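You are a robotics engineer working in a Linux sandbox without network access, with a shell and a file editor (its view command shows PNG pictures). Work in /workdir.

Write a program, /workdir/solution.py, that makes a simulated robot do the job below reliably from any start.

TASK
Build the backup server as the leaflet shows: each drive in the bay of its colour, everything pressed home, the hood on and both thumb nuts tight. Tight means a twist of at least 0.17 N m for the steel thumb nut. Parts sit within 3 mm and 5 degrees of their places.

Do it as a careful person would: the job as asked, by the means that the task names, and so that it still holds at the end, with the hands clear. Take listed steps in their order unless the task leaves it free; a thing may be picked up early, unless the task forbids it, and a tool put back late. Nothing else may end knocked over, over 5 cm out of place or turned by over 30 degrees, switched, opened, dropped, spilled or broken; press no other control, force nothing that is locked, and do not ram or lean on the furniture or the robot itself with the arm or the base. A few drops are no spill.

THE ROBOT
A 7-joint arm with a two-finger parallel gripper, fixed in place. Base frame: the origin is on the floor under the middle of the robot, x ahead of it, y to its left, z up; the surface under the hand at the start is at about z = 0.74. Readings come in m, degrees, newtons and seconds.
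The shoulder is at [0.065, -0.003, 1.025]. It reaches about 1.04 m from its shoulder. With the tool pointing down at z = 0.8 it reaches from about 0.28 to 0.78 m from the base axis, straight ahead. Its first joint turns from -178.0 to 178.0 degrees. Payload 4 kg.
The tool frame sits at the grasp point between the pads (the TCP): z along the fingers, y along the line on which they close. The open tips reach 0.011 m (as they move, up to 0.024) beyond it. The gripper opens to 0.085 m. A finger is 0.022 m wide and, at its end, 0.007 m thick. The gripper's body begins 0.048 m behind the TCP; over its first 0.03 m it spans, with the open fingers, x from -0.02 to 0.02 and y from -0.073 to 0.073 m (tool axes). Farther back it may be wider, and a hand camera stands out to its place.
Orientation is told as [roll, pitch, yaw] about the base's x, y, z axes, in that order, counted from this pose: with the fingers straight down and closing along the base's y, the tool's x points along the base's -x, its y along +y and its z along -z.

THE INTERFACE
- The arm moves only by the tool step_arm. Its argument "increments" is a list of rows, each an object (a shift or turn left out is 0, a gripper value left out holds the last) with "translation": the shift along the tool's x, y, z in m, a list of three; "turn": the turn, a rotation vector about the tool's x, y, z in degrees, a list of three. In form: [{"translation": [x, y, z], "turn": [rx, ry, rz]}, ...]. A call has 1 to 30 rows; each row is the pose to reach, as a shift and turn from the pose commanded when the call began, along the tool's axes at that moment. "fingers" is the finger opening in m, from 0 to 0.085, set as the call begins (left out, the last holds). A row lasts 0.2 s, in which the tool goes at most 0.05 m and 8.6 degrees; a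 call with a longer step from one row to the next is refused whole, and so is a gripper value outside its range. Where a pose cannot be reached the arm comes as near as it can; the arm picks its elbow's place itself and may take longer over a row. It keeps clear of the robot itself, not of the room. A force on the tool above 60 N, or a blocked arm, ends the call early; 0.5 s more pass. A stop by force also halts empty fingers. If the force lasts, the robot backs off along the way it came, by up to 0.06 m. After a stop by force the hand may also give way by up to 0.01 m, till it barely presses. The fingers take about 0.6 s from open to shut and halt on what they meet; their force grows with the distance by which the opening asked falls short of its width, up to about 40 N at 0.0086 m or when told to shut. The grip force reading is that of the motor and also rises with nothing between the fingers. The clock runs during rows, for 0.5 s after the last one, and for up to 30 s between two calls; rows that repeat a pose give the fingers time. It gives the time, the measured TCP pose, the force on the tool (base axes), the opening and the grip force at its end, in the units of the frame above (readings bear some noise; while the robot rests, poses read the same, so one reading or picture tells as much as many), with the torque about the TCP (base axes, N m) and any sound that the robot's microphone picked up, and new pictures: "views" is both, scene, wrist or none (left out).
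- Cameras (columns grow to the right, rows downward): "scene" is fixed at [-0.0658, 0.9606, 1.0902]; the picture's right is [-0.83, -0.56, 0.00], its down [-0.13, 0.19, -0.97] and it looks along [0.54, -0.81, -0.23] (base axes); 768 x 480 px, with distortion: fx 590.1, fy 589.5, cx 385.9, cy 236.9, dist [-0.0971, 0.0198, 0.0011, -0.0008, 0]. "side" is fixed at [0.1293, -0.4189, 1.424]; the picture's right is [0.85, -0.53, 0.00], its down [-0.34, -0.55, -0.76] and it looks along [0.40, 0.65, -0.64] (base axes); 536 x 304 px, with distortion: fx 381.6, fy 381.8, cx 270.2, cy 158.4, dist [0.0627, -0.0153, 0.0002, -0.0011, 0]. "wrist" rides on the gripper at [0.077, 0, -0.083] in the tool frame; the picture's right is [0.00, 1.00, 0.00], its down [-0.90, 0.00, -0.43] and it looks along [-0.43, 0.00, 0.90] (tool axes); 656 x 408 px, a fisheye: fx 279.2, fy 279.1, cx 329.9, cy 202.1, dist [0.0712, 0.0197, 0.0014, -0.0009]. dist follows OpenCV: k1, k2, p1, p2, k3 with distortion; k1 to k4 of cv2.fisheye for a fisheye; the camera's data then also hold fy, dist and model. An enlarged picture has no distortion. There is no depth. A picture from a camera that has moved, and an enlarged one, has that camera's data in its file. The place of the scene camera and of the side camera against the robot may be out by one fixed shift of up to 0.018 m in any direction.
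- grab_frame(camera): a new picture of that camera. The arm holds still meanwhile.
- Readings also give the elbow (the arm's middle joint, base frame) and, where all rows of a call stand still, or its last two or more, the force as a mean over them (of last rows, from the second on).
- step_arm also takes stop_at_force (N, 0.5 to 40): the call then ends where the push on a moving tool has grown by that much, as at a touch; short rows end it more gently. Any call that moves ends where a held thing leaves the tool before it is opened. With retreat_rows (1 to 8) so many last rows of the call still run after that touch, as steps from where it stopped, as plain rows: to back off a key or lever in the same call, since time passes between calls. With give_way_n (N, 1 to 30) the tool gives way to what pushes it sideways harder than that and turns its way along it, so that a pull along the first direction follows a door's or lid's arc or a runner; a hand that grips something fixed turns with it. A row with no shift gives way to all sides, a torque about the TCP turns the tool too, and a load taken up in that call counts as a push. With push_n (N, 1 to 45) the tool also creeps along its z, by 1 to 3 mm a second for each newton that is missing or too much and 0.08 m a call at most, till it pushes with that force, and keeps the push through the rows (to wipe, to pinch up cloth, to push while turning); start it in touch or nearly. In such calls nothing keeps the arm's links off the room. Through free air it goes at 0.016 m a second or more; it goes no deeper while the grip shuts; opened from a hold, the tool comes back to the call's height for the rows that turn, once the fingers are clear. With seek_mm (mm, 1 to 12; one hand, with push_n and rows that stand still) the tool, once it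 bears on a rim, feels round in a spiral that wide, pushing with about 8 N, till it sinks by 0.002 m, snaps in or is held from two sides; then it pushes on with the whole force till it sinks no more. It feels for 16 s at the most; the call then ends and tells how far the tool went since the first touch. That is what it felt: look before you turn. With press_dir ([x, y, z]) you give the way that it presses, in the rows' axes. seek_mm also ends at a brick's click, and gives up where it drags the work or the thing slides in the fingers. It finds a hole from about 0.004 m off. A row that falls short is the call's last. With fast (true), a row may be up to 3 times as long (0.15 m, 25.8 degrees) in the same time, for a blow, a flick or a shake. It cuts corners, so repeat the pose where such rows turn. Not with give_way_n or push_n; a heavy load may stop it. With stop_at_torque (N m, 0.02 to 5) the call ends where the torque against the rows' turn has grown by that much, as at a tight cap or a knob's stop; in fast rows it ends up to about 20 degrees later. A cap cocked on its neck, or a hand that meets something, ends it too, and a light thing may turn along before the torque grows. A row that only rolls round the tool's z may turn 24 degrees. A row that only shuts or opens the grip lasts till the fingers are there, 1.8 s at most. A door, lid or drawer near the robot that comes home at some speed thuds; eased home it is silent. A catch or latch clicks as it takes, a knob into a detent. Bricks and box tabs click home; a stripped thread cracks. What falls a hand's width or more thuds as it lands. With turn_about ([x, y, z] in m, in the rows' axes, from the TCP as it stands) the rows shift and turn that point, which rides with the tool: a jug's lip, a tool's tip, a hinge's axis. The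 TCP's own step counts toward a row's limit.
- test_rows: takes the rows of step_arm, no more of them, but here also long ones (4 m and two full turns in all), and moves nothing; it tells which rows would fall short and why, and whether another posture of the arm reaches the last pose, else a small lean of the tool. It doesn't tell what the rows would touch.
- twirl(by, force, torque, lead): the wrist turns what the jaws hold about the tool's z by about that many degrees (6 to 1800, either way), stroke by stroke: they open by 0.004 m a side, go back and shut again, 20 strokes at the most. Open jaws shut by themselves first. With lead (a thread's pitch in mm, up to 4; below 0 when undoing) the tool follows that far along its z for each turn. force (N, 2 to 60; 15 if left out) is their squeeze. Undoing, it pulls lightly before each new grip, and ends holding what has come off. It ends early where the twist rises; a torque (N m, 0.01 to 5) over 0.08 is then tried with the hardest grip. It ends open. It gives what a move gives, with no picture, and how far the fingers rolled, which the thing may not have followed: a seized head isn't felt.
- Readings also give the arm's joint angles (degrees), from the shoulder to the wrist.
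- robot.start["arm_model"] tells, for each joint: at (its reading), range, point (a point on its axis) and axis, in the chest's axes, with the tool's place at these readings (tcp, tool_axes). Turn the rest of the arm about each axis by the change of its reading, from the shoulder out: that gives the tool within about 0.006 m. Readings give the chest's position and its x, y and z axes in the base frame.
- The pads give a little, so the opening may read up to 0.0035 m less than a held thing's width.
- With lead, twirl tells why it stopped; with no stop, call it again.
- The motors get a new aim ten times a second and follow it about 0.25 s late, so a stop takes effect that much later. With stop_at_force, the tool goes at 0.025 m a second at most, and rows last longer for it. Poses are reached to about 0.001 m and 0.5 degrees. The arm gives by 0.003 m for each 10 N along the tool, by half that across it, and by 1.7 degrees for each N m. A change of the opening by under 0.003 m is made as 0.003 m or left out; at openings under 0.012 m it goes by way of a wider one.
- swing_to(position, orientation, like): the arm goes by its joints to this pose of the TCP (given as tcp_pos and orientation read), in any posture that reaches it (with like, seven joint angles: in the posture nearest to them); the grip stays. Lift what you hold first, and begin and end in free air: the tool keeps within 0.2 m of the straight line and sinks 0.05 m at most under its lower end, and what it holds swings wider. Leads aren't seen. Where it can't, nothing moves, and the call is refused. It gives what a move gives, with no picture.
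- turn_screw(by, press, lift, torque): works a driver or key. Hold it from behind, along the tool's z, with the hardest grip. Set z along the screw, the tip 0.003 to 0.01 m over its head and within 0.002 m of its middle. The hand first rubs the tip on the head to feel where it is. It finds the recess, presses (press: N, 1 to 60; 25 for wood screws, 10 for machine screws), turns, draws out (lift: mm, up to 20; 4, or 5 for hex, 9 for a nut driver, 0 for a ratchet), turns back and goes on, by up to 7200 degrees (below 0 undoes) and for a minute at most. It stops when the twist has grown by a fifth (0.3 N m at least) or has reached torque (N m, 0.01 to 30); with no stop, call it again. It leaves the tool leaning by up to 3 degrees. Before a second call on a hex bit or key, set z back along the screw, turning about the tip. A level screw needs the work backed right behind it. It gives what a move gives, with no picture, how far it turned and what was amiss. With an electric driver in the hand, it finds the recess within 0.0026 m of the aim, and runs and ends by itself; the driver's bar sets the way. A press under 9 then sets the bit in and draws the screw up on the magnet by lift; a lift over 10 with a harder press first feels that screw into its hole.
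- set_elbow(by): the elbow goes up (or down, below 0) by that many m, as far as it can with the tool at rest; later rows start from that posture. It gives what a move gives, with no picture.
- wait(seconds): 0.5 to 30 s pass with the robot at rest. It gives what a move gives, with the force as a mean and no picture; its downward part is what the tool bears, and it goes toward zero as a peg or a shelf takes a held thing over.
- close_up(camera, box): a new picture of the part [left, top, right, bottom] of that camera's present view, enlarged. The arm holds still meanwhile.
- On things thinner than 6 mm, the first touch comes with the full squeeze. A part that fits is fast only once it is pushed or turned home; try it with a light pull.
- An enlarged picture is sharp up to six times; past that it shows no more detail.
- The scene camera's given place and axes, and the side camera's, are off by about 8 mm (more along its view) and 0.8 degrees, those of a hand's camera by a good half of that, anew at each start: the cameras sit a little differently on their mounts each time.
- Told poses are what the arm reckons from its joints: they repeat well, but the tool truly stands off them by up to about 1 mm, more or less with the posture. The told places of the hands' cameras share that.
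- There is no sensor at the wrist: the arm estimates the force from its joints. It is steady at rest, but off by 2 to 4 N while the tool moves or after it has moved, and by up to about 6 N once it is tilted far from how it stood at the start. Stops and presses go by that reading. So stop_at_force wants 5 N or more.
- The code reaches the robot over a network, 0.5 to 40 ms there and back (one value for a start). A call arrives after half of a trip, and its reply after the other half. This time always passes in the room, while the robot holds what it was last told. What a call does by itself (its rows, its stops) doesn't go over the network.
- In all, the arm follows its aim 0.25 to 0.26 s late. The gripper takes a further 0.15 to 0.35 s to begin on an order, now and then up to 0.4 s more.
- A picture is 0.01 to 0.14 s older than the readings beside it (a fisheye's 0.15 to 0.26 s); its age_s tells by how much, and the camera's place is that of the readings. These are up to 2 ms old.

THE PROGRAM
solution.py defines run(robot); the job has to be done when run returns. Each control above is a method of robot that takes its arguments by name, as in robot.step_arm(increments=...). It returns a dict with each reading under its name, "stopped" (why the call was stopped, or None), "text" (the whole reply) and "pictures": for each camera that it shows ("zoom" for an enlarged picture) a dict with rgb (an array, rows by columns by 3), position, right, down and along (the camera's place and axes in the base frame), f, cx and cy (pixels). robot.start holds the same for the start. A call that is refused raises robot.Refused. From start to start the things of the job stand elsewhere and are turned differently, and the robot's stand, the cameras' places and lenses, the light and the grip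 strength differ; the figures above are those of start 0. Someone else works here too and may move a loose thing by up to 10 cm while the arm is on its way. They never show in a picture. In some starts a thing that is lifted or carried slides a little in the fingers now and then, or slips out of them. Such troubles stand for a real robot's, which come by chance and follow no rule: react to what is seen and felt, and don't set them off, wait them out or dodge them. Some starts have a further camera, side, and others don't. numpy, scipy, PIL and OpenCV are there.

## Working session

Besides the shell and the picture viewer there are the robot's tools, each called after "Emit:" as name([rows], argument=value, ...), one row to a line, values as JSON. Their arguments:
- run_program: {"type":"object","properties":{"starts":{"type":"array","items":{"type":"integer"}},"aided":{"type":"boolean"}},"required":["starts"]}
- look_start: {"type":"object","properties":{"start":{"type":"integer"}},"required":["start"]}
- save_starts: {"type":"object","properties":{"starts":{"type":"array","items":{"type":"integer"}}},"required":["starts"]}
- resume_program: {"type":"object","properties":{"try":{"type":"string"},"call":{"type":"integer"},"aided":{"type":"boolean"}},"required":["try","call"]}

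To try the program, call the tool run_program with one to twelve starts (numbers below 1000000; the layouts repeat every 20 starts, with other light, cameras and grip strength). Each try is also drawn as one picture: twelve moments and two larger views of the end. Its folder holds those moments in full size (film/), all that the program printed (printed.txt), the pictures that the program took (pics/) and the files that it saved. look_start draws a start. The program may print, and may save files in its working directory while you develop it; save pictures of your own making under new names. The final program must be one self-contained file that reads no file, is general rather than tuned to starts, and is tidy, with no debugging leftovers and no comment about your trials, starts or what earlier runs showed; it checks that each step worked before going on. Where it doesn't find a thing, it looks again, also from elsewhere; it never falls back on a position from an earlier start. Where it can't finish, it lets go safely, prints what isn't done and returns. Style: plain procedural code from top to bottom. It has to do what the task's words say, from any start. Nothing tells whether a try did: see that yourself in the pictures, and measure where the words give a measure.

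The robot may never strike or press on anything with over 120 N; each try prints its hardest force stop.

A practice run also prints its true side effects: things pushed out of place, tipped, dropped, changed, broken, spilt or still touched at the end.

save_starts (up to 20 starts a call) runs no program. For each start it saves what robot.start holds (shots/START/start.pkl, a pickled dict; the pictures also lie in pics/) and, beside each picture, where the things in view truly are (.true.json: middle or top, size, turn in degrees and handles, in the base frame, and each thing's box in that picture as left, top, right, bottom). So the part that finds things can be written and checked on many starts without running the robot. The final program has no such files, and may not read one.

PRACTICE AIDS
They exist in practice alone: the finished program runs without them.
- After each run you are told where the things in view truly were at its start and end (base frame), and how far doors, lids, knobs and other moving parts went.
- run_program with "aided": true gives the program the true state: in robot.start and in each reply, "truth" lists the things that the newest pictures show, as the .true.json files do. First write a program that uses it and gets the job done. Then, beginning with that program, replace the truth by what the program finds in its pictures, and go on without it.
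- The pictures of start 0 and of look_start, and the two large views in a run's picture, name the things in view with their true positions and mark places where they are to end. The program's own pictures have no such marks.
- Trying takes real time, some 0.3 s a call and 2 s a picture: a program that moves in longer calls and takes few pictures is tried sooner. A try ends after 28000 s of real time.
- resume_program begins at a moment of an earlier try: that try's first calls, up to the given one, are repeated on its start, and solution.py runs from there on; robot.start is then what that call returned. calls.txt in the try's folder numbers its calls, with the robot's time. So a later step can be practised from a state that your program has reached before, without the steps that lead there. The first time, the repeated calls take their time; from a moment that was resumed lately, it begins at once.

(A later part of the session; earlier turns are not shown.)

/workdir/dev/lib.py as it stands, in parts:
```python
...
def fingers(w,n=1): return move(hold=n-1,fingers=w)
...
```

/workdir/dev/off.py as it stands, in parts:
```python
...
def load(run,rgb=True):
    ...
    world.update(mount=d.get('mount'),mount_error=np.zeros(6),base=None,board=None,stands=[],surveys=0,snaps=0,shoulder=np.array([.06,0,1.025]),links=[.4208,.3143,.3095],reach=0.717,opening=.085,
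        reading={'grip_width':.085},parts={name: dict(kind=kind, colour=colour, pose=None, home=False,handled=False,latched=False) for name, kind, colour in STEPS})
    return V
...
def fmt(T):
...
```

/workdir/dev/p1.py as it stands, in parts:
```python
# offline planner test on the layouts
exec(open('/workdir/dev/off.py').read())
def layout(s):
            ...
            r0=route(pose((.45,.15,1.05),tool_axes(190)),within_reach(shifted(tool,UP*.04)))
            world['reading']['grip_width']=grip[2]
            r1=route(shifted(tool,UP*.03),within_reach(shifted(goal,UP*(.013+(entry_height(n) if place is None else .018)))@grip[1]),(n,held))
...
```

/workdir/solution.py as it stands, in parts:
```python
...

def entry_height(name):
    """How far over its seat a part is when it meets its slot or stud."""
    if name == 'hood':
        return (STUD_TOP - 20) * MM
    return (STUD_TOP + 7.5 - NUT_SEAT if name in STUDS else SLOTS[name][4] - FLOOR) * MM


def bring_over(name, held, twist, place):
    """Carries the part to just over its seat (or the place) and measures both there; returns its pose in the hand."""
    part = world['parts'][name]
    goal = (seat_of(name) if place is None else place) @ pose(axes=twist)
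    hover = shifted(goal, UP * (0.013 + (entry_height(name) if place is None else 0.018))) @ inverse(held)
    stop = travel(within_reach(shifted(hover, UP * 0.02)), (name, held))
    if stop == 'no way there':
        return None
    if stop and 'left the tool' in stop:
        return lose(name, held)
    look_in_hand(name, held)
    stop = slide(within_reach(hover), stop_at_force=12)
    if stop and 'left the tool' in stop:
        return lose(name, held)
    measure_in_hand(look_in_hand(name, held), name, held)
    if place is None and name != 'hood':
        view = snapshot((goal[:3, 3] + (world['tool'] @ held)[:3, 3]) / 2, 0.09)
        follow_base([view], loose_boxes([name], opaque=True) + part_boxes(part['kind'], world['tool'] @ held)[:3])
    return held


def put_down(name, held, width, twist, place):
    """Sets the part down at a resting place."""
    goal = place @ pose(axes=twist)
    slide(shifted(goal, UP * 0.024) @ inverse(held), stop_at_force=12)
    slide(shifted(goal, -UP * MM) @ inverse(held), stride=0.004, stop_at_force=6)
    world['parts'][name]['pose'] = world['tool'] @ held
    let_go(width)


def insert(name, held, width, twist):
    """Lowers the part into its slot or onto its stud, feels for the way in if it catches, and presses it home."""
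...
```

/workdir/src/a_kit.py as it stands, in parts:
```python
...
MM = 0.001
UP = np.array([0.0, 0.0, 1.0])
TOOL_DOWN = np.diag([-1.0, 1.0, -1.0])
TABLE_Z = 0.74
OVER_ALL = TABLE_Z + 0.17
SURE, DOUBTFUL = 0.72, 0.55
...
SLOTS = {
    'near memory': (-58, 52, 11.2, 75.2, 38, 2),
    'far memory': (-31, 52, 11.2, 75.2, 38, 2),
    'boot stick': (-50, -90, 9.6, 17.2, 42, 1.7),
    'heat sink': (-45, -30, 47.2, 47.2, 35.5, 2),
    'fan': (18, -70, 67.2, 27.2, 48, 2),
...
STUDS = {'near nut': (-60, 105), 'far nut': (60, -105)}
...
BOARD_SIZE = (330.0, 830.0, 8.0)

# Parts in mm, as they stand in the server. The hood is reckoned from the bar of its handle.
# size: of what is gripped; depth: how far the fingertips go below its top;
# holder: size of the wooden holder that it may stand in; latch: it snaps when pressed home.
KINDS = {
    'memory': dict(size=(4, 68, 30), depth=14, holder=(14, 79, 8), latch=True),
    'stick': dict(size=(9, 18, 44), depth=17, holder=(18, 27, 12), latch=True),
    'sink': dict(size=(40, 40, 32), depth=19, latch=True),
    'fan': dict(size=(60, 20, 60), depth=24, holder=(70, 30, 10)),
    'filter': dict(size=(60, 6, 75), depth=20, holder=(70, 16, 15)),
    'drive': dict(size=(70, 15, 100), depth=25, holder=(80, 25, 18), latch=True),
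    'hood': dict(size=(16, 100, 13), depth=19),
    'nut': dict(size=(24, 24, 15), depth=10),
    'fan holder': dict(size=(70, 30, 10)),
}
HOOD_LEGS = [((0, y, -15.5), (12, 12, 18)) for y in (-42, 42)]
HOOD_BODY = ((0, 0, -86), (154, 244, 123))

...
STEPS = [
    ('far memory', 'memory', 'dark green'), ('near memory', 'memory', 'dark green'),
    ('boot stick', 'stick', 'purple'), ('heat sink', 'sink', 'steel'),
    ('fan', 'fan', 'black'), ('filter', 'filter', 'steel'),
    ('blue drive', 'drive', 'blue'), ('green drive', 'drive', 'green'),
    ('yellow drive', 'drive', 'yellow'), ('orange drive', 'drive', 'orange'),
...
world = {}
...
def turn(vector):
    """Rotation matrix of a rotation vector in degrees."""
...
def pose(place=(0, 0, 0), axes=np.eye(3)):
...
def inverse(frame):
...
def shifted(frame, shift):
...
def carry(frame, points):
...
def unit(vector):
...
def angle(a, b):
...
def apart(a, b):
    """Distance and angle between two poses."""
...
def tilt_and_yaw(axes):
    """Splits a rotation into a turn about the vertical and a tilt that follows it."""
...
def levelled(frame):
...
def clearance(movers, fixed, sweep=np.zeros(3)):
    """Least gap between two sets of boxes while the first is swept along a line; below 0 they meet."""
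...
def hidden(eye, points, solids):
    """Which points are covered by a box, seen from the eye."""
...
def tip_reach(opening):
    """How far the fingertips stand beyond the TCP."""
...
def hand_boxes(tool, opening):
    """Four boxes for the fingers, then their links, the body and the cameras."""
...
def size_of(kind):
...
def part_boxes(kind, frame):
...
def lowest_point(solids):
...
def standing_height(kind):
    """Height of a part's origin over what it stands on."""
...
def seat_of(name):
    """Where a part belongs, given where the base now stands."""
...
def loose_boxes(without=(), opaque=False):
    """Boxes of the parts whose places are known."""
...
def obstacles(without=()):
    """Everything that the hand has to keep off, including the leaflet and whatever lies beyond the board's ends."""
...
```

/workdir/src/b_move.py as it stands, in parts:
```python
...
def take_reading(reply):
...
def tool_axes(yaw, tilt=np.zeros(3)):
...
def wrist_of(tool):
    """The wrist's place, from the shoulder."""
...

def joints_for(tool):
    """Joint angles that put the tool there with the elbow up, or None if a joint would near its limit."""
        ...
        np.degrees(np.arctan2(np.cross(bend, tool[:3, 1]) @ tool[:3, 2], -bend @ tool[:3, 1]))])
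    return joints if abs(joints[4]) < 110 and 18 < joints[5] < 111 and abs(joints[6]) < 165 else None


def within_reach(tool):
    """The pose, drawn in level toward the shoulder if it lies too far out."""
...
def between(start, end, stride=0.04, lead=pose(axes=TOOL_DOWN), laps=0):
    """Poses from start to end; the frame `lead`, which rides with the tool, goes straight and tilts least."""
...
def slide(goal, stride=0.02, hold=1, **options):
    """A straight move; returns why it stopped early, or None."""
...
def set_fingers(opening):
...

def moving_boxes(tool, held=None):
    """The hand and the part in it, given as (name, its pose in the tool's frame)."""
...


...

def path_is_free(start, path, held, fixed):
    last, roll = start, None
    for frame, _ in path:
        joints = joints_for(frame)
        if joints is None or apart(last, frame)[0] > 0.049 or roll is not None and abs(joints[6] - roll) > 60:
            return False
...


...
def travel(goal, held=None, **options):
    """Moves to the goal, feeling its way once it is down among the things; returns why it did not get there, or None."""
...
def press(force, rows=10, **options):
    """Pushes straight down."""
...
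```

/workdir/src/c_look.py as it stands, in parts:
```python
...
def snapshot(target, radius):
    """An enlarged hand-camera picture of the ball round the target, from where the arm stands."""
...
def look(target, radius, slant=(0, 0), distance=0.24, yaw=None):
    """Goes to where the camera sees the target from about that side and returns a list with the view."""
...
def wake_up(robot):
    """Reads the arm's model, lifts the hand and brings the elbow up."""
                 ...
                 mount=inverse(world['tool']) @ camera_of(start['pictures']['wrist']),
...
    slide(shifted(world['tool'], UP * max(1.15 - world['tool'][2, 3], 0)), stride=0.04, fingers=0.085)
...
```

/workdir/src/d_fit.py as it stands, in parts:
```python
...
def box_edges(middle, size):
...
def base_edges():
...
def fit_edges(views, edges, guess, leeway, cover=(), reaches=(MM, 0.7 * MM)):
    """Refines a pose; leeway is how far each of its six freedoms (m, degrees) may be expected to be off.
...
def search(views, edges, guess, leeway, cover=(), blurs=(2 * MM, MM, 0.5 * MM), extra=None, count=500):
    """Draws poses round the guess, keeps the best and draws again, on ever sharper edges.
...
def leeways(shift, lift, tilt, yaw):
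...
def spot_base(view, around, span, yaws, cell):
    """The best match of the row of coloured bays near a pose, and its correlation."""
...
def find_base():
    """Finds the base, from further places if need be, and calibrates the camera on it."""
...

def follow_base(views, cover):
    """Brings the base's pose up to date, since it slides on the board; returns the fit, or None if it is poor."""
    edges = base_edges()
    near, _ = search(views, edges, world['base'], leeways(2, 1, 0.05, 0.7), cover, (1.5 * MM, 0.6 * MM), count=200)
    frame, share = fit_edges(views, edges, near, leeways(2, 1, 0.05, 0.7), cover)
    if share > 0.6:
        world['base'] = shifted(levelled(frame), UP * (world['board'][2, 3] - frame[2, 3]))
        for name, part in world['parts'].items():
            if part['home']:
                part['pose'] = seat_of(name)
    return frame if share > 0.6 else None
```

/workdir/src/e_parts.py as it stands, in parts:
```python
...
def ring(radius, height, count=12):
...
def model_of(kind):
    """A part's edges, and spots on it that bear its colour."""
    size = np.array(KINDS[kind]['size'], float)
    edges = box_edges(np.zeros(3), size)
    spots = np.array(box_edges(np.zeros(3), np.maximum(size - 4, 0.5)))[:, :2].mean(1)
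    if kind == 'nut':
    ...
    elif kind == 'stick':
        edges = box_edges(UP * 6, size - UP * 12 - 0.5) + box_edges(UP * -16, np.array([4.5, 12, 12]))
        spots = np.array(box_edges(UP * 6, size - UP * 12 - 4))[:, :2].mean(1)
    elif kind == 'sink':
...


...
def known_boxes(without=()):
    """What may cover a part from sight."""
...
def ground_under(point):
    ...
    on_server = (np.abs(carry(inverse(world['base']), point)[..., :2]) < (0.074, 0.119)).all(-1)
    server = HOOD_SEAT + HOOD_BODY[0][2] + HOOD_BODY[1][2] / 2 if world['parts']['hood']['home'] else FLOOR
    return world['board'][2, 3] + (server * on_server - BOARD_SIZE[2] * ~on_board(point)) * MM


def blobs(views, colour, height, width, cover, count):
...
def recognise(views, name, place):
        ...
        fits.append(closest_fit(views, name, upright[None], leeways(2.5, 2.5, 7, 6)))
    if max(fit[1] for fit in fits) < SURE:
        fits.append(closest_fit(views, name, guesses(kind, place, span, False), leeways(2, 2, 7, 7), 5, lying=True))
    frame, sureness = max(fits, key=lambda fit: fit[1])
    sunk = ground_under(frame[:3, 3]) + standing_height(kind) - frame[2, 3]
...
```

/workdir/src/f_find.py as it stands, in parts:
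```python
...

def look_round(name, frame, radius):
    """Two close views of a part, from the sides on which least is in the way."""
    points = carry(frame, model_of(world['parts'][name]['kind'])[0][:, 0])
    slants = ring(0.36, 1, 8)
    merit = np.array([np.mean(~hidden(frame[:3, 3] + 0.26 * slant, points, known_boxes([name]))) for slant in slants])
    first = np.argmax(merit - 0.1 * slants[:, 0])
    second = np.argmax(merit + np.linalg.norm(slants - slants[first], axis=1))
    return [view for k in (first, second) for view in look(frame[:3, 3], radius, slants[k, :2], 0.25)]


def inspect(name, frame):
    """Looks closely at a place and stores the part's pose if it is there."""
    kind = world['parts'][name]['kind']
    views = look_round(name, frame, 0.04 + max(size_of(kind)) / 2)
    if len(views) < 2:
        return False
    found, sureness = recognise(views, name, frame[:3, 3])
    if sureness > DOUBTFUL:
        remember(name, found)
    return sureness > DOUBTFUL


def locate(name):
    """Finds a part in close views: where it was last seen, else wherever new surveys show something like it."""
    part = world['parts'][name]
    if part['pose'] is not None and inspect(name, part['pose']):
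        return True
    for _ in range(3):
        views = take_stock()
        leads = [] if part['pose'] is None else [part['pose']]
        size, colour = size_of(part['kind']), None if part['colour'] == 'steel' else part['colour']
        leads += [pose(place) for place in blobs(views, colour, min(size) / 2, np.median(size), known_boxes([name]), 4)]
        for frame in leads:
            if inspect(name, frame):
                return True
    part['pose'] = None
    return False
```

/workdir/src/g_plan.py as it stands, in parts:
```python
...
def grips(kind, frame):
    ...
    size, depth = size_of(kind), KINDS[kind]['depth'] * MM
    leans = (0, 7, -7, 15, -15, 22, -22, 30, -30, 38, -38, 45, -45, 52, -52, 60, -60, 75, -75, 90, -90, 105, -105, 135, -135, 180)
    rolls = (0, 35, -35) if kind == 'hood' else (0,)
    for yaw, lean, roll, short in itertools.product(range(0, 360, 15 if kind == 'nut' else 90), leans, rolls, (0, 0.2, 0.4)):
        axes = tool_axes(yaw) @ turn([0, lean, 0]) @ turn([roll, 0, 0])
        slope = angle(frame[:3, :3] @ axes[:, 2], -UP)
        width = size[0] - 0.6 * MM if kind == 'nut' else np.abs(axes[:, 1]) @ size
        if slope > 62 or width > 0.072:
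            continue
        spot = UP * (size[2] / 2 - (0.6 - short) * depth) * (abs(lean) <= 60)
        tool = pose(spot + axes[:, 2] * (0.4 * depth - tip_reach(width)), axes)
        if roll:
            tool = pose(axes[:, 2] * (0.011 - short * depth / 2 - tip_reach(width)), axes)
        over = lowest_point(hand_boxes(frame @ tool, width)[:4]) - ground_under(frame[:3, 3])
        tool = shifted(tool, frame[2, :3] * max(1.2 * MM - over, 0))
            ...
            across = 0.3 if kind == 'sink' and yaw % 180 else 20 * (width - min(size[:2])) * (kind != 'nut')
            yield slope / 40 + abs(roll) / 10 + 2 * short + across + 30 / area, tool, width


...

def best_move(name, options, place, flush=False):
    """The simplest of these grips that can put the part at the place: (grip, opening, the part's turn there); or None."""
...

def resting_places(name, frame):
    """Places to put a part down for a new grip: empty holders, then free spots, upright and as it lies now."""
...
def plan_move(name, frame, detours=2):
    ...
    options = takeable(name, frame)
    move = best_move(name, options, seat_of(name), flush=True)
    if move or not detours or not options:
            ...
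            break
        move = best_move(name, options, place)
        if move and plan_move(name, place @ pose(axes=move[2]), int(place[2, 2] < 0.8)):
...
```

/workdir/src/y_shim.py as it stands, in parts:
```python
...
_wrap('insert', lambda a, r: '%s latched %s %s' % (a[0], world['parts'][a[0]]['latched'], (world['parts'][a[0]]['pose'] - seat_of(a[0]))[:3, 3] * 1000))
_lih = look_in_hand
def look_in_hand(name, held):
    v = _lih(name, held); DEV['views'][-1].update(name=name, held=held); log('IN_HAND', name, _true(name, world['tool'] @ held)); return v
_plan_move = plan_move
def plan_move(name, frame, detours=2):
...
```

```bash
cd /workdir && cp -r src src_v1 && python - <<'EOF'
def sub(p, *pairs):
    s=open(p).read()
    for a,b in pairs:
        assert s.count(a)==1,(p,a,s.count(a))
        s=s.replace(a,b)
    open(p,'w').write(s)
def cut(p,a,b,new):
    s=open(p).read(); i=s.index(a); j=s.index(b,i) if b else len(s)
    open(p,'w').write(s[:i]+new+s[j:])

cut('src/a_kit.py',"# Parts in mm, as they stand","HOOD_LEGS",'''# Parts in mm, as they stand in the server. The hood is reckoned from the bar of its handle.
# size: of what is gripped; blunt: how much smaller its rounded edges make it look;
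# depth: how far the fingertips go below its top; holder: size of the wooden holder that
# it may stand in; latch: it snaps when pressed home.
KINDS = {
    'memory': dict(size=(4, 68, 30), blunt=0.6, depth=14, holder=(14, 79, 8), latch=True),
    'stick': dict(size=(9, 18, 44), blunt=0.6, depth=17, holder=(18, 27, 12), latch=True),
    'sink': dict(size=(40, 40, 32), depth=19, latch=True),
    'fan': dict(size=(60, 20, 60), blunt=0.4, depth=24, holder=(70, 30, 10)),
    'filter': dict(size=(60, 6, 75), depth=20, holder=(70, 16, 15)),
    'drive': dict(size=(70, 15, 100), blunt=0.3, depth=25, holder=(80, 25, 18), latch=True),
    'hood': dict(size=(16, 100, 13), blunt=1.5, depth=19),
    'nut': dict(size=(24, 24, 15), depth=10),
    'fan holder': dict(size=(70, 30, 10)),
}
''')
sub('src/a_kit.py',("FLOOR, STUD_TOP, HOOD_SEAT, NUT_SEAT = 30.0, 150.0, 161.5, 148.0","FLOOR, STUD_TOP, HOOD_TOP, HOOD_SEAT, NUT_SEAT = 30.0, 150.0, 140.0, 161.5, 148.0"),
  ("HOOD_BODY = ((0, 0, -86), (154, 244, 123))","HOOD_BODY = ((0, 0, -84.5), (154, 244, 126))"))
sub('src/e_parts.py',("    edges = box_edges(np.zeros(3), size)\n","    blunt = KINDS[kind].get('blunt', 0)\n    edges = box_edges(np.zeros(3), size - blunt)\n"),
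  ("        edges = box_edges(UP * 6, size - UP * 12 - 0.5) + box_edges(UP * -16, np.array([4.5, 12, 12]))\n",
   "        plug = [edge for edge in box_edges(UP * -18, np.array([4.5, 12, 8])) if edge[2][2] + edge[3][2] < 1]\n        edges = box_edges(UP * 6, size - UP * 12 - blunt) + [(a, b, unit(m - 0.3 * UP), unit(n - 0.3 * UP)) for a, b, m, n in plug]\n"),
  ("HOOD_SEAT + HOOD_BODY[0][2] + HOOD_BODY[1][2] / 2 if","HOOD_TOP if"),
  ("""    if max(fit[1] for fit in fits) < SURE:
        fits.append(closest_fit(views, name, guesses(kind, place, span, False), leeways(2, 2, 7, 7), 5, lying=True))
""","""    for wider in (1, 2.5):
        if max(fit[1] for fit in fits) < SURE:
            fits.append(closest_fit(views, name, guesses(kind, place, wider * span, False), leeways(2, 2, 7, 7), 5, lying=True))
"""))

sub('src/b_move.py',
 ("def joints_for(tool):","def joints_for(tool, slack=0):"),
 ("    return joints if abs(joints[4]) < 110 and 18 < joints[5] < 111 and abs(joints[6]) < 165 else None",
  "    beyond = max(abs(joints[4]) - 110, 18 - joints[5], joints[5] - 110, abs(joints[6]) - 165)\n    return joints if beyond < slack else None"),
 ("        joints = joints_for(frame)\n","        joints = joints_for(frame, slack=6)\n"))
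cut('src/b_move.py',"def moving_boxes","def path_is_free",'''def moving_boxes(tool, load=None, slid=True):
    """The hand and its load, both where it was gripped and where it may have slid down to.

    A load is (the part's name, its pose in the tool's frame, its width)."""
    if load is None:
        return hand_boxes(tool, max(world['opening'], world['reading']['grip_width']))
    name, held, width = load
    kind = world['parts'][name]['kind']
    lower = part_boxes(kind, shifted(tool @ held, -UP * 0.8 * KINDS[kind]['depth'] * MM))
    return hand_boxes(tool, width) + part_boxes(kind, tool @ held) + lower * slid


def route(start, goal, load=None):
    """A path up and across, and one down, that are in reach and keep off everything known; or None."""
    fixed = obstacles(without=load[:1] if load else ())
    lead = load[1] if load and load[0] == 'hood' else pose(axes=TOOL_DOWN)
    heights = [lowest_point(moving_boxes(frame, load, slid=False)) for frame in (start, goal)]
    ends = [clearance(moving_boxes(frame, load), fixed) for frame in (start, goal)]
    for margin, rise, inward, laps in itertools.product((0.015, 0.006), np.arange(0, 0.14, 0.02), (0, 0.12, -0.12), (0, 1)):
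        level = max(*heights, OVER_ALL + MM) + rise
        over = [shifted(frame, UP * (level - height if rise or height < OVER_ALL else 0)) for frame, height in zip((start, goal), heights)]
        across = between(*over, lead=lead, laps=laps)
        outward = unit((over[0][:3, 3] + over[1][:3, 3]) * [1, 1, 0])
        bow = np.sin(np.linspace(0, np.pi, len(across) + 1)[1:]) * inward
        across = [shifted(frame, -outward * amount) for frame, amount in zip(across, bow)]
        if min(lowest_point(moving_boxes(frame, load, slid=False)) for frame in across) < OVER_ALL:
            continue
        legs = [(between(start, over[0]), min(ends[0] - MM, margin)), (across, margin), (between(over[1], goal), min(ends[1] - MM, margin))]
        path = [(within_reach(frame), need) for frames, need in legs for frame in frames]
        if path_is_free(start, path, load, fixed):
            frames, split = [frame for frame, _ in path], len(legs[0][0]) + len(across)
            return frames[:split], frames[split:]
    return None


''')
s=open('src/b_move.py').read()
i=s.index("def path_is_free")
s=s[:i]+s[i:].replace("held","load")
open('src/b_move.py','w').write(s)

sub('src/c_look.py',("parts={name: dict(kind=kind, colour=colour, pose=None, checked=np.zeros(3), handled=False, latched=False, home=False) for name, kind, colour in STEPS})",
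"""parts={name: dict(kind=kind, colour=colour, pose=None, checked=np.zeros(3), looks=0, presses=0,
                                   handled=False, fast=False, home=False) for name, kind, colour in STEPS})"""))

cut('src/d_fit.py',"def follow_base",None,'''def follow_base(views, cover):
    """Brings the base's pose up to date, since it is loose on the board; returns the fit, or None if it is poor."""
    edges, leeway = base_edges(), leeways(2, 1, 0.05, 0.7)
    for widely in (False, True):
        guess = spot_base(views[0], world['base'], 0.12, range(-30, 31, 2), 1.5 * MM)[0] if widely else world['base']
        near, _ = search(views, edges, guess, leeway, cover, (1.5 * MM, 0.6 * MM), count=200)
        frame, share = fit_edges(views, edges, near, leeway, cover)
        if share > 0.6:
            world['base'] = shifted(levelled(frame), UP * (world['board'][2, 3] - frame[2, 3]))
            for name, part in world['parts'].items():
                if part['home']:
                    part['pose'] = seat_of(name)
            return frame
    return None
''')

cut('src/f_find.py',"def look_round",None,'''def look_round(name, frame, radius):
    """Two close views of a part, from new sides on which little is in the way."""
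    part = world['parts'][name]
    points = carry(frame, model_of(part['kind'])[0][:, 0])
    slants = ring(0.36, 1, 8) @ turn(UP * 17 * part['looks']).T
    part['looks'] += 1
    merit = np.array([np.mean(~hidden(frame[:3, 3] + 0.26 * slant, points, known_boxes([name]))) for slant in slants])
    first = np.argmax(merit - 0.1 * slants[:, 0])
    second = np.argmax(merit + np.linalg.norm(slants - slants[first], axis=1))
    return [view for k in (first, second) for view in look(frame[:3, 3], radius, slants[k, :2], 0.25)]


def inspect(name, frame):
    """Looks closely at a place; returns the part's pose there and how sure that is."""
    views = look_round(name, frame, 0.04 + max(size_of(world['parts'][name]['kind'])) / 2)
    return recognise(views, name, frame[:3, 3]) if len(views) == 2 else (frame, 0)


def survey_for(name):
    """Places where a new survey shows the part standing, or a patch like it."""
    part = world['parts'][name]
    views = take_stock()
    size, colour = size_of(part['kind']), None if part['colour'] == 'steel' else part['colour']
    patches = blobs(views, colour, min(size) / 2, np.median(size), known_boxes([name]), 4)
    return [part['pose']] + [pose(place) for place in patches]


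def locate(name):
    """Finds a part in close views: where it was last seen, else wherever new surveys show something like it."""
    part = world['parts'][name]
    best = (None, 0)
    for attempt in range(4):
        for lead in survey_for(name) if attempt else [part['pose']]:
            if lead is not None and best[1] <= SURE:
                best = max(best, inspect(name, lead), key=lambda fit: fit[1])
        if best[1] > (DOUBTFUL if attempt else SURE):
            remember(name, best[0])
            return True
    part['pose'] = None
    return False
''')

cut('src/g_plan.py',"    leans = (0, 7","        over = lowest_point",'''    leans = (0, 7, -7, 15, -15, 22, -22, 30, -30, 38, -38, 45, -45, 52, -52, 60, -60, 75, -75, 90, -90, 105, -105, 135, -135, 180)
    offsets = (0, 0.01, -0.01, 0.02, -0.02) if kind == 'hood' else (0,)
    for yaw, lean, offset, short in itertools.product(range(0, 360, 15 if kind == 'nut' else 90), leans, offsets, (0, 0.2, 0.4)):
        axes = tool_axes(yaw) @ turn([0, lean, 0])
        slope = angle(frame[:3, :3] @ axes[:, 2], -UP)
        width = size[0] - 0.6 * MM if kind == 'nut' else np.abs(axes[:, 1]) @ size
        if slope > 62 or width > 0.072:
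            continue
        spot = np.array([0, offset, (size[2] / 2 - (0.6 - short) * depth) * (abs(lean) <= 60)])
        tool = pose(spot + axes[:, 2] * (0.4 * depth - tip_reach(width)), axes)
''')
sub('src/g_plan.py',("slope / 40 + abs(roll) / 10 + 2 * short","slope / 40 + 60 * abs(offset) + 2 * short"))
cut('src/g_plan.py',"def best_move","def resting_places",'''def entry_height(name):
    """How far over its seat a part is when it meets its slot or stud."""
    if name == 'hood':
        return STUD_TOP * MM - HOOD_SEAT * MM + standing_height('hood')
    return (STUD_TOP + 7.5 - NUT_SEAT if name in STUDS else SLOTS[name][4] - FLOOR) * MM


def hover_over(name, goal, held, seated):
    """The tool's pose with the part just over its goal."""
    return within_reach(shifted(goal, UP * (0.013 + (entry_height(name) if seated else 0.018))) @ inverse(held))


def best_move(name, frame, options, place, seated=False):
    """The simplest of these grips that takes the part from that pose to the place: (grip, opening, its turn there); or None."""
    kind, fixed = world['parts'][name]['kind'], obstacles([name])
    moves = []
    for (cost, grip, opening), (k, twist) in itertools.product(options, enumerate(symmetries(kind))):
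        goal = place @ pose(axes=twist)
        slope = angle((goal @ grip[1])[:3, 2], -UP)
        upset = kind in ('memory', 'stick', 'filter', 'drive') and k > 0 and frame[2, 2] > 0.8
        if slope < 63:
            moves.append((cost + 3 * upset + slope / 80 + apart(goal, frame)[1] / 600, grip, opening, twist))
    best, least, dead_ends = None, np.inf, 0
    for cost, grip, opening, twist in sorted(moves, key=lambda move: move[0]):
        if cost >= least or dead_ends > 8:
            break
        goal, held = place @ pose(axes=twist), inverse(grip[1])
        room = room_for(name, goal, grip, fixed, [3 * MM, 2 * MM])
        height = entry_height(name) + 0.015 if seated else 0
        if room and cost + room[0] < least and joints_for(shifted(goal @ grip[1], UP * height)) is not None:
            if route(shifted(frame @ grip[1], UP * 0.03), hover_over(name, goal, held, seated), (name, held, grip[2])):
                best, least = (grip, opening, twist), cost + room[0]
            else:
                dead_ends += 1
    return best


''')
sub('src/g_plan.py',("best_move(name, options, seat_of(name), flush=True)","best_move(name, frame, options, seat_of(name), seated=True)"),
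  ("best_move(name, options, place)","best_move(name, frame, options, place)"))
EOF
cat > src/h_job.py <<'EOF'


# ---------------------------------------------------------------- picking and placing

def top_of(name):
    part = world['parts'][name]
    return part['pose'][2, 3] + np.abs(part['pose'][2, :3]) @ size_of(part['kind']) / 2


def holding(width):
    return abs(world['reading']['grip_width'] + 1.5 * MM - width) < min(4.5 * MM, 0.75 * width)


def let_go():
    """Opens the fingers just clear of whatever is between them and leaves upward."""
    set_fingers(world['reading']['grip_width'] + 6 * MM)
    rise(0.04, stop_at_force=12)


def still_there(name):
    """A last look from just over a part; less will do where a new search has found it at the same place."""
    part = world['parts'][name]
    view = snapshot(part['pose'][:3, 3], 0.025 + max(size_of(part['kind'])) / 2)
    edges, cover = model_of(part['kind'])[0], known_boxes([name])
    found, share = fit_edges([view], edges, part['pose'], np.array([0.7 * MM] * 3 + [0.4] * 3), cover, (1.2 * MM, 0.7 * MM))
    again = np.linalg.norm(part['pose'][:3, 3] - part['checked']) < 3 * MM
    part['checked'] = part['pose'][:3, 3]
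    return (share + 1.5 * balance([view], found, edges, cover)) / 2 > (0.3 if again else DOUBTFUL)


def pick_up(name, grip, opening):
    """Takes the part and lifts it a little; returns the load, or None with the hand clear."""
    part = world['parts'][name]
    _, grasp, width = grip
    tool = part['pose'] @ grasp
    height = np.clip(top_of(name) + 0.022 - lowest_point(hand_boxes(tool, opening)), 0.03, 0.06)
    set_fingers(opening)
    if travel(within_reach(shifted(tool, UP * height))):
        rise(0.03)
        part['pose'] = None
        return None
    if not still_there(name):
        return None
    if slide(shifted(tool, UP * (height - 0.012))) or slide(tool, stop_at_force=9) and apart(world['tool'], tool)[0] > 2.5 * MM:
        rise(0.05)
        return None
    set_fingers(0)
    part['handled'] = True
    held = pose((inverse(world['tool']) @ part['pose'])[:3, 3] * [1, 0, 1], inverse(grasp)[:3, :3])
    if not holding(width) or rise(0.03, stop_at_force=20) or not holding(width):
        let_go()
        return None
    return name, held, width


def set_down(load, goal):
    """Carries the load to a resting place and lowers it till it bears; False if it didn't get there."""
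    name, held, width = load
    if travel(hover_over(name, goal, held, False), load) == 'no way there' or not holding(width):
        return False
    slide(shifted(goal, -UP * MM) @ inverse(held), stride=0.004, stop_at_force=6)
    return holding(width)


def bring_over_seat(load, twist):
    """Carries the load to just over its seat and looks where the base now stands; False if it didn't get there."""
    name, held, width = load
    for _ in range(3):
        goal = seat_of(name) @ pose(axes=twist)
        stop = travel(hover_over(name, goal, held, True), load)
        if stop == 'no way there' or not holding(width):
            return False
        if stop:
            rise(0.015)
        view = snapshot(carry(world['base'], (0, 0, 0.05)), 0.13) if name == 'hood' else snapshot(goal[:3, 3] + UP * 0.02, 0.09)
        follow_base([view], loose_boxes([name], opaque=True) + part_boxes(world['parts'][name]['kind'], world['tool'] @ held)[:3])
        if np.linalg.norm((seat_of(name) - goal)[:3, 3]) < 5 * MM:
            return True
    return False


def insert(load, twist):
    """Lowers the load into its slot or onto its studs, feels for the way in where it catches, and presses it home.

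    False if it stays on the rim or leaves the hand."""
    name, held, width = load
    part = world['parts'][name]
    goal = seat_of(name) @ pose(axes=twist)
    rim = (STUD_TOP - HOOD_TOP + 3) * MM if name == 'hood' else entry_height(name)

    def on_rim():
        return (world['tool'] @ held)[2, 3] - goal[2, 3] > rim - 3 * MM
    for spiral in (4, 9):
        snaps = world['snaps']
        if not slide(shifted(goal, UP * (entry_height(name) + 5 * MM)) @ inverse(held), stop_at_force=12):
            slide(goal @ inverse(held), stride=0.004, stop_at_force=7)
        if holding(width) and (on_rim() or name in STUDS):
            press(8, seek_mm=spiral)
        if holding(width) and name not in STUDS:
            press(40, give_way_n=2)
        if not holding(width):
            return False
        press(2, rows=6, give_way_n=2)
        part.update(fast=world['snaps'] > snaps, presses=0)
        if part['fast'] or not on_rim():
            return True
        rise(0.012, stop_at_force=15)
    return False


def move_part(name):
    """Takes a part from where it is to its seat, or to a place for a better grip; puts it back if it can't."""
    part = world['parts'][name]
    origin = part['pose']
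    move = plan_move(name, origin)
    if move is None:
        part['pose'] = None
        return
    grip, opening, twist, place = move
    load = pick_up(name, grip, opening)
    if load is None:
        return
    placed = bring_over_seat(load, twist) and insert(load, twist) if place is None else set_down(load, place @ pose(axes=twist))
    if not placed and holding(load[2]) and not set_down(load, origin) and holding(load[2]):
        rise(TABLE_Z - lowest_point(moving_boxes(world['tool'], load, slid=False)), stop_at_force=6)
    end = world['tool'] @ load[1]
    if holding(load[2]):
        part['pose'] = end
    elif np.linalg.norm((end - origin)[:2, 3]) > 0.07:
        part['pose'] = shifted(end, UP * (ground_under(end[:3, 3]) + standing_height(part['kind']) - end[2, 3]))
    let_go()


# ---------------------------------------------------------------- making parts fast

def check_seat(name):
    """Looks at the base and at a part that should be in its seat; False if the part isn't seen there."""
    part = world['parts'][name]
    if part['pose'] is None or np.linalg.norm((part['pose'] - seat_of(name))[:2, 3]) > 0.012:
        return False
    views = look_round(name, seat_of(name), 0.1)
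    base = follow_base(views, loose_boxes(opaque=True)) if len(views) == 2 else None
    if base is None:
        return False
    seen = base @ inverse(world['base'])
    guess = shifted(seen @ seat_of(name), UP * 2 * MM)
    found, sureness = closest_fit(views, name, guess[None], leeways(1, 3, 1.5, 8 if name in STUDS else 1))
    if sureness > DOUBTFUL:
        part['pose'] = nearest_twin(part['kind'], inverse(seen) @ found, seat_of(name))
    return sureness > DOUBTFUL and height_in_seat(name) is not None


def height_in_seat(name):
    """How high a part stands over its seat; None if it is not in its slot or on its stud."""
    part, seat = world['parts'][name], seat_of(name)
    offset = (part['pose'] - seat)[:3, 3]
    askew = apart(nearest_twin(part['kind'], part['pose'], seat), seat)[1] > 4.5
    if name in STUDS:
        askew = angle(part['pose'][:3, 2], UP) > 10
    return None if askew or np.hypot(*offset[:2]) > 2.8 * MM or not -3 * MM < offset[2] < max(entry_height(name), 0.015) else offset[2]


def press_on_top(name):
    """Presses a part home with the tips of the shut fingers."""
    part = world['parts'][name]
    top, fixed = np.append(part['pose'][:2, 3], top_of(name)), obstacles([name])
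    yaw = tilt_and_yaw(part['pose'][:3, :3])[1]
    for lean, spin in itertools.product((0, 10, -10, 20, -20, 30, -30, 40, -40), (180, 90, 270, 0)):
        axes = tool_axes(yaw + spin) @ turn([0, lean, 0])
        tool = pose(top - axes[:, 2] * tip_reach(0) + axes[:, 0] * 0.011 * np.sign(np.round(axes[2, 0], 2)), axes)
        hover = shifted(tool, UP * 0.012)
        if joints_for(hover) is not None and clearance(hand_boxes(shifted(tool, -UP * 5 * MM), 0), fixed, UP * 0.1) > 3 * MM:
            set_fingers(0)
            snaps = world['snaps']
            if travel(hover) is None and slide(shifted(tool, -UP * 6 * MM), stride=0.004, stop_at_force=8):
                press(45)
                if KINDS[part['kind']].get('latch') and world['snaps'] == snaps:
                    rise(-4 * MM, hold=3)
                part['fast'] = part['fast'] or world['snaps'] > snaps
                press(2, rows=6)
            rise(0.03)
            return


def tighten(name):
    """Runs a nut down its stud until the twist has risen."""
    part = world['parts'][name]
    spot = np.append(seat_of(name)[:2, 3], top_of(name) - 8 * MM)
    inward = unit(np.cross(UP, spot - world['shoulder']))
    yaw = np.degrees(np.arctan2(*(spot - world['shoulder'])[1::-1])) + 180
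    for lean in np.arange(0, 15, 0.5):
        axes = tool_axes(yaw, -inward * lean)
        tool = pose(spot - axes[:, 2] * tip_reach(0.0235), axes)
        if joints_for(tool) is not None:
            break
    set_fingers(0.036)
    stop = travel(within_reach(shifted(tool, UP * 0.02))) or slide(tool, stop_at_force=9)
    for _ in range(5):
        stop = stop or take_reading(world['robot'].twirl(by=1800, force=15, torque=0.25, lead=1.0))['stopped']
    part['fast'] = bool(stop) and 'torque asked for' in stop
    set_fingers(0.036)
    rise(0.04, stop_at_force=12)


def install(name):
    """Brings a part home, whatever happens to it on the way; False if that can't be done."""
    part = world['parts'][name]
    for _ in range(12):
        if not check_seat(name) and not locate(name):
            return False
        height = height_in_seat(name)
        unproven = not part['fast'] and (name in STUDS or KINDS[part['kind']].get('latch') and part['presses'] < 2)
        if height is None:
            move_part(name)
        elif height < 2 * MM and not unproven:
            part.update(home=True, pose=seat_of(name))
            return True
        elif name in STUDS:
            tighten(name)
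        else:
            press_on_top(name)
            part['presses'] += 1
    return False


def run(robot):
    wake_up(robot)
    if not find_base():
        print('Not done: the server base was not found.')
        return
    take_stock()
    for name, _, _ in STEPS:
        if not install(name):
            break
    rise(0.05)
    left = [name for name, part in world['parts'].items() if not part['home']]
    print('Not done: ' + ', '.join(left) + '.' if left else 'The server is built.')
EOF
python - <<'EOF'
import re
p='/workdir/src/y_shim.py'; s=open(p).read()
s=re.sub(r"(?m)^#?_wrap\('(settle|measure_in_hand|in_seat|lose|tighten|insert)'.*\n","",s)
s=s[:s.index("_lih = look")]+'''_wrap('check_seat', lambda a, r: '%s %s %s' % (a[0], r, '' if not r else 'h %.1f %s' % (height_in_seat(a[0]) * 1e3, _true(a[0], world['parts'][a[0]]['pose']))))
_wrap('tighten', lambda a, r: '%s %s' % (a[0], world['parts'][a[0]]['fast']))
_wrap('bring_over_seat', lambda a, r: '%s %s %s' % (a[0][0], r or 'FAILED', _true(a[0][0], world['tool'] @ a[0][1])))
_wrap('set_down', lambda a, r: '%s %s' % (a[0][0], r or 'FAILED'))
_wrap('insert', lambda a, r: '%s %s fast %s %s' % (a[0][0], r or 'FAILED', world['parts'][a[0][0]]['fast'], (world['tool'] @ a[0][1] - seat_of(a[0][0]))[:3, 3] * 1000))
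'''+s[s.index("_plan_move = plan_move"):]
open(p,'w').write(s)
p='/workdir/dev/off.py'; s=open(p).read()
s=s.replace("home=False,handled=False,latched=False)","home=False,handled=False,fast=False,looks=0,presses=0,checked=np.zeros(3))")
open(p,'w').write(s)
p='/workdir/dev/p1.py'; s=open(p).read()
a=s.index("            world['reading']['grip_width']=grip[2]"); b=s.index("            l0,l1=")
s=s[:a]+"            r1=True\n"+s[b:]
open(p,'w').write(s)
EOF
./build.sh; (python dev/p1.py 0 1 2 3 4 5 6 7 8 9 > v/p1a.txt 2>&1 &  python dev/p1.py 10 11 12 13 14 15 16 17 18 19 > v/p1b.txt 2>&1; wait); cat v/p1a.txt v/p1b.txt | cut -c1-420
```

```text
0 12 far me l0/0 w4+9 | heat s l22/22 w40+14 VIA [-135.  115.   16.] yaw 0.0 tilt [0. 0.] | hood l7/7 w16+14 | near n l15/15 w23+14
1 8 far me l0/0 w4+9 | heat s l15/15 w40+14 | fan l15/15 w20+9 | hood l15/15 w16+14 | near n l8/15 w23+14
2 9 far me l0/0 w4+9 | heat s l7/7 w40+14 | hood l22/22 w16+14
3 9 far me l15/15 w4+14 | hood l30/30 w16+14 | far nu l22/22 w23+14
4 9 far me l0/0 w4+9 | heat s l15/15 w40+14 | hood l22/22 w16+14 | near n l7/7 w23+14
5 8 far me l0/0 w4+9 | hood l30/30 w16+14 | near n l10/7 w23+14
6 8 far me l22/22 w68+14 | near m l0/0 w4+9 | heat s l15/15 w40+14 | hood l22/22 w16+14 | near n l13/7 w23+14
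7 8 far me l0/0 w4+9 | heat s l7/7 w40+14 | hood l15/15 w16+14
8 10 far me l0/0 w4+9 | heat s l22/22 w40+14 VIA [-135.  115.   16.] yaw 180.0 tilt [0. 0.] | hood l15/15 w16+14 | far nu l15/15 w23+14
9 8 far me l7/7 w4+14 | heat s l30/30 w40+14 | fan l7/7 w20+14 | blue d l7/7 w15+14 | green  l15/15 w15+14 | yellow l15/15 w15+14 | orange l15/15 w15+14 | red dr l22/22 w15+14 | hood l60/60 w16+14 | near n l7/7 w23+14 | far nu l15/15 w23+14
10 8 far me l0/0 w4+9 | fan l0/0 w60+14 | hood l30/30 w16+14 | near n l8/15 w23+14
11 8 far me l0/0 w4+9 | heat s l7/7 w40+14 | hood l30/30 w16+14 | near n l44/52 w23+5
12 8 far me l0/0 w4+9 | hood l7/7 w16+14 | near n l10/7 w23+14 | far nu l22/22 w23+14
13 7 far me l0/0 w4+9 | hood l15/15 w16+14 | near n l10/7 w23+14
14 10 far me l0/0 w4+9 | heat s l15/15 w40+14 VIA [-135.   40.   16.] yaw 0.0 tilt [0. 0.] | fan l0/0 w20+9 | orange l7/7 w15+14 | red dr l7/7 w15+14 | hood l38/38 w16+14
15 9 far me l0/0 w4+9 | heat s l38/38 w40+14 VIA [-110.  315.   16.] yaw 0.0 tilt [0. 0.] | heat s l15/15 w40+14 | hood l15/15 w16+14
16 7 heat s l7/7 w40+14 | hood NONE | near n l18/38 w23+14 | far nu l7/7 w23+14
17 8 far me l0/0 w4+9 | heat s l7/7 w40+14 | fan l0/0 w60+14 | hood l22/22 w16+14 | near n l10/7 w23+14
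18 10 far me l0/0 w4+9 | heat s l22/22 w40+14 VIA [-135.  115.   16.] yaw 180.0 tilt [0. 0.] | orange l7/7 w15+14 | red dr l7/7 w15+14 | hood l38/38 w16+14 | far nu l7/7 w23+14
19 8 far me l0/0 w4+9 | heat s l30/30 w40+14 | orange l7/7 w15+14 | red dr l15/15 w15+14 | hood l45/45 w16+14 | near n l15/15 w23+14 | far nu l7/7 w23+14
```

```bash
cd /workdir && python tab.py 2>/dev/null | grep -A2 -E "== start (16|11|19|15) " | grep -v == | grep -oE "base \[[^]]*\]|(clear server hood|heat sink|nut|cooling fan)\([^)]*\)" | tr '\n' ' '; cat > dev/p2.py <<'EOF'
exec(open('/workdir/dev/p1.py').read().split("if __name__")[0])
layout(int(sys.argv[1]))
for n,k,c in STEPS[:11]:
    world['parts'][n].update(pose=seat_of(n),home=True)
f=world['parts']['hood']['pose']; print(fmt(f))
r=[]
for c,g,w in grips('hood',f):
    t=f@g; r.append((np.linalg.norm(wrist_of(t)),angle(t[:3,2],-UP),g[1,3],joints_for(t) is not None))
print(np.round(sorted(r)[:8],3))
print(len(takeable('hood',f)))
EOF
python dev/p2.py 16
```

```text
base [0.66 0.13 0.  ] clear server hood(20,283,825|-90) cooling fan(-110,-200,778|-90) heat sink(-141,297,764|113) nut(-230,78,751|100) nut(-138,-69,755|89) base [0.61 0.13 0.  ] clear server hood(20,283,825|-90) cooling fan(-110,-200,778|-90) heat sink(-99,332,764|45) nut(-208,97,755|38) nut(-135,-123,755|-31) base [0.51 0.33 0.  ] clear server hood(67,337,825|166) cooling fan(-123,-40,778|42) heat sink(-156,302,764|-80) nut(-223,45,751|-65) nut(-179,-195,755|-62) base [0.61 0.33 0.  ] clear server hood(20,283,825|-90) cooling fan(-147,-91,778|-100) heat sink(-140,330,764|-90) nut(-115,55,755|-79) nut(-75,-171,755|179) [577.  667.  895.5] yaw 76.0 tilt [0. 0.]
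[[7.74e-01 6.00e+01 3.50e-02 0.00e+00]
 [7.74e-01 6.00e+01 3.50e-02 0.00e+00]
 [7.74e-01 6.00e+01 3.50e-02 0.00e+00]
 [7.74e-01 6.00e+01 3.50e-02 0.00e+00]
 [7.74e-01 6.00e+01 3.50e-02 0.00e+00]
 [7.74e-01 6.00e+01 3.50e-02 0.00e+00]
 [7.74e-01 6.00e+01 2.50e-02 0.00e+00]
 [7.74e-01 6.00e+01 2.50e-02 0.00e+00]]
0
```

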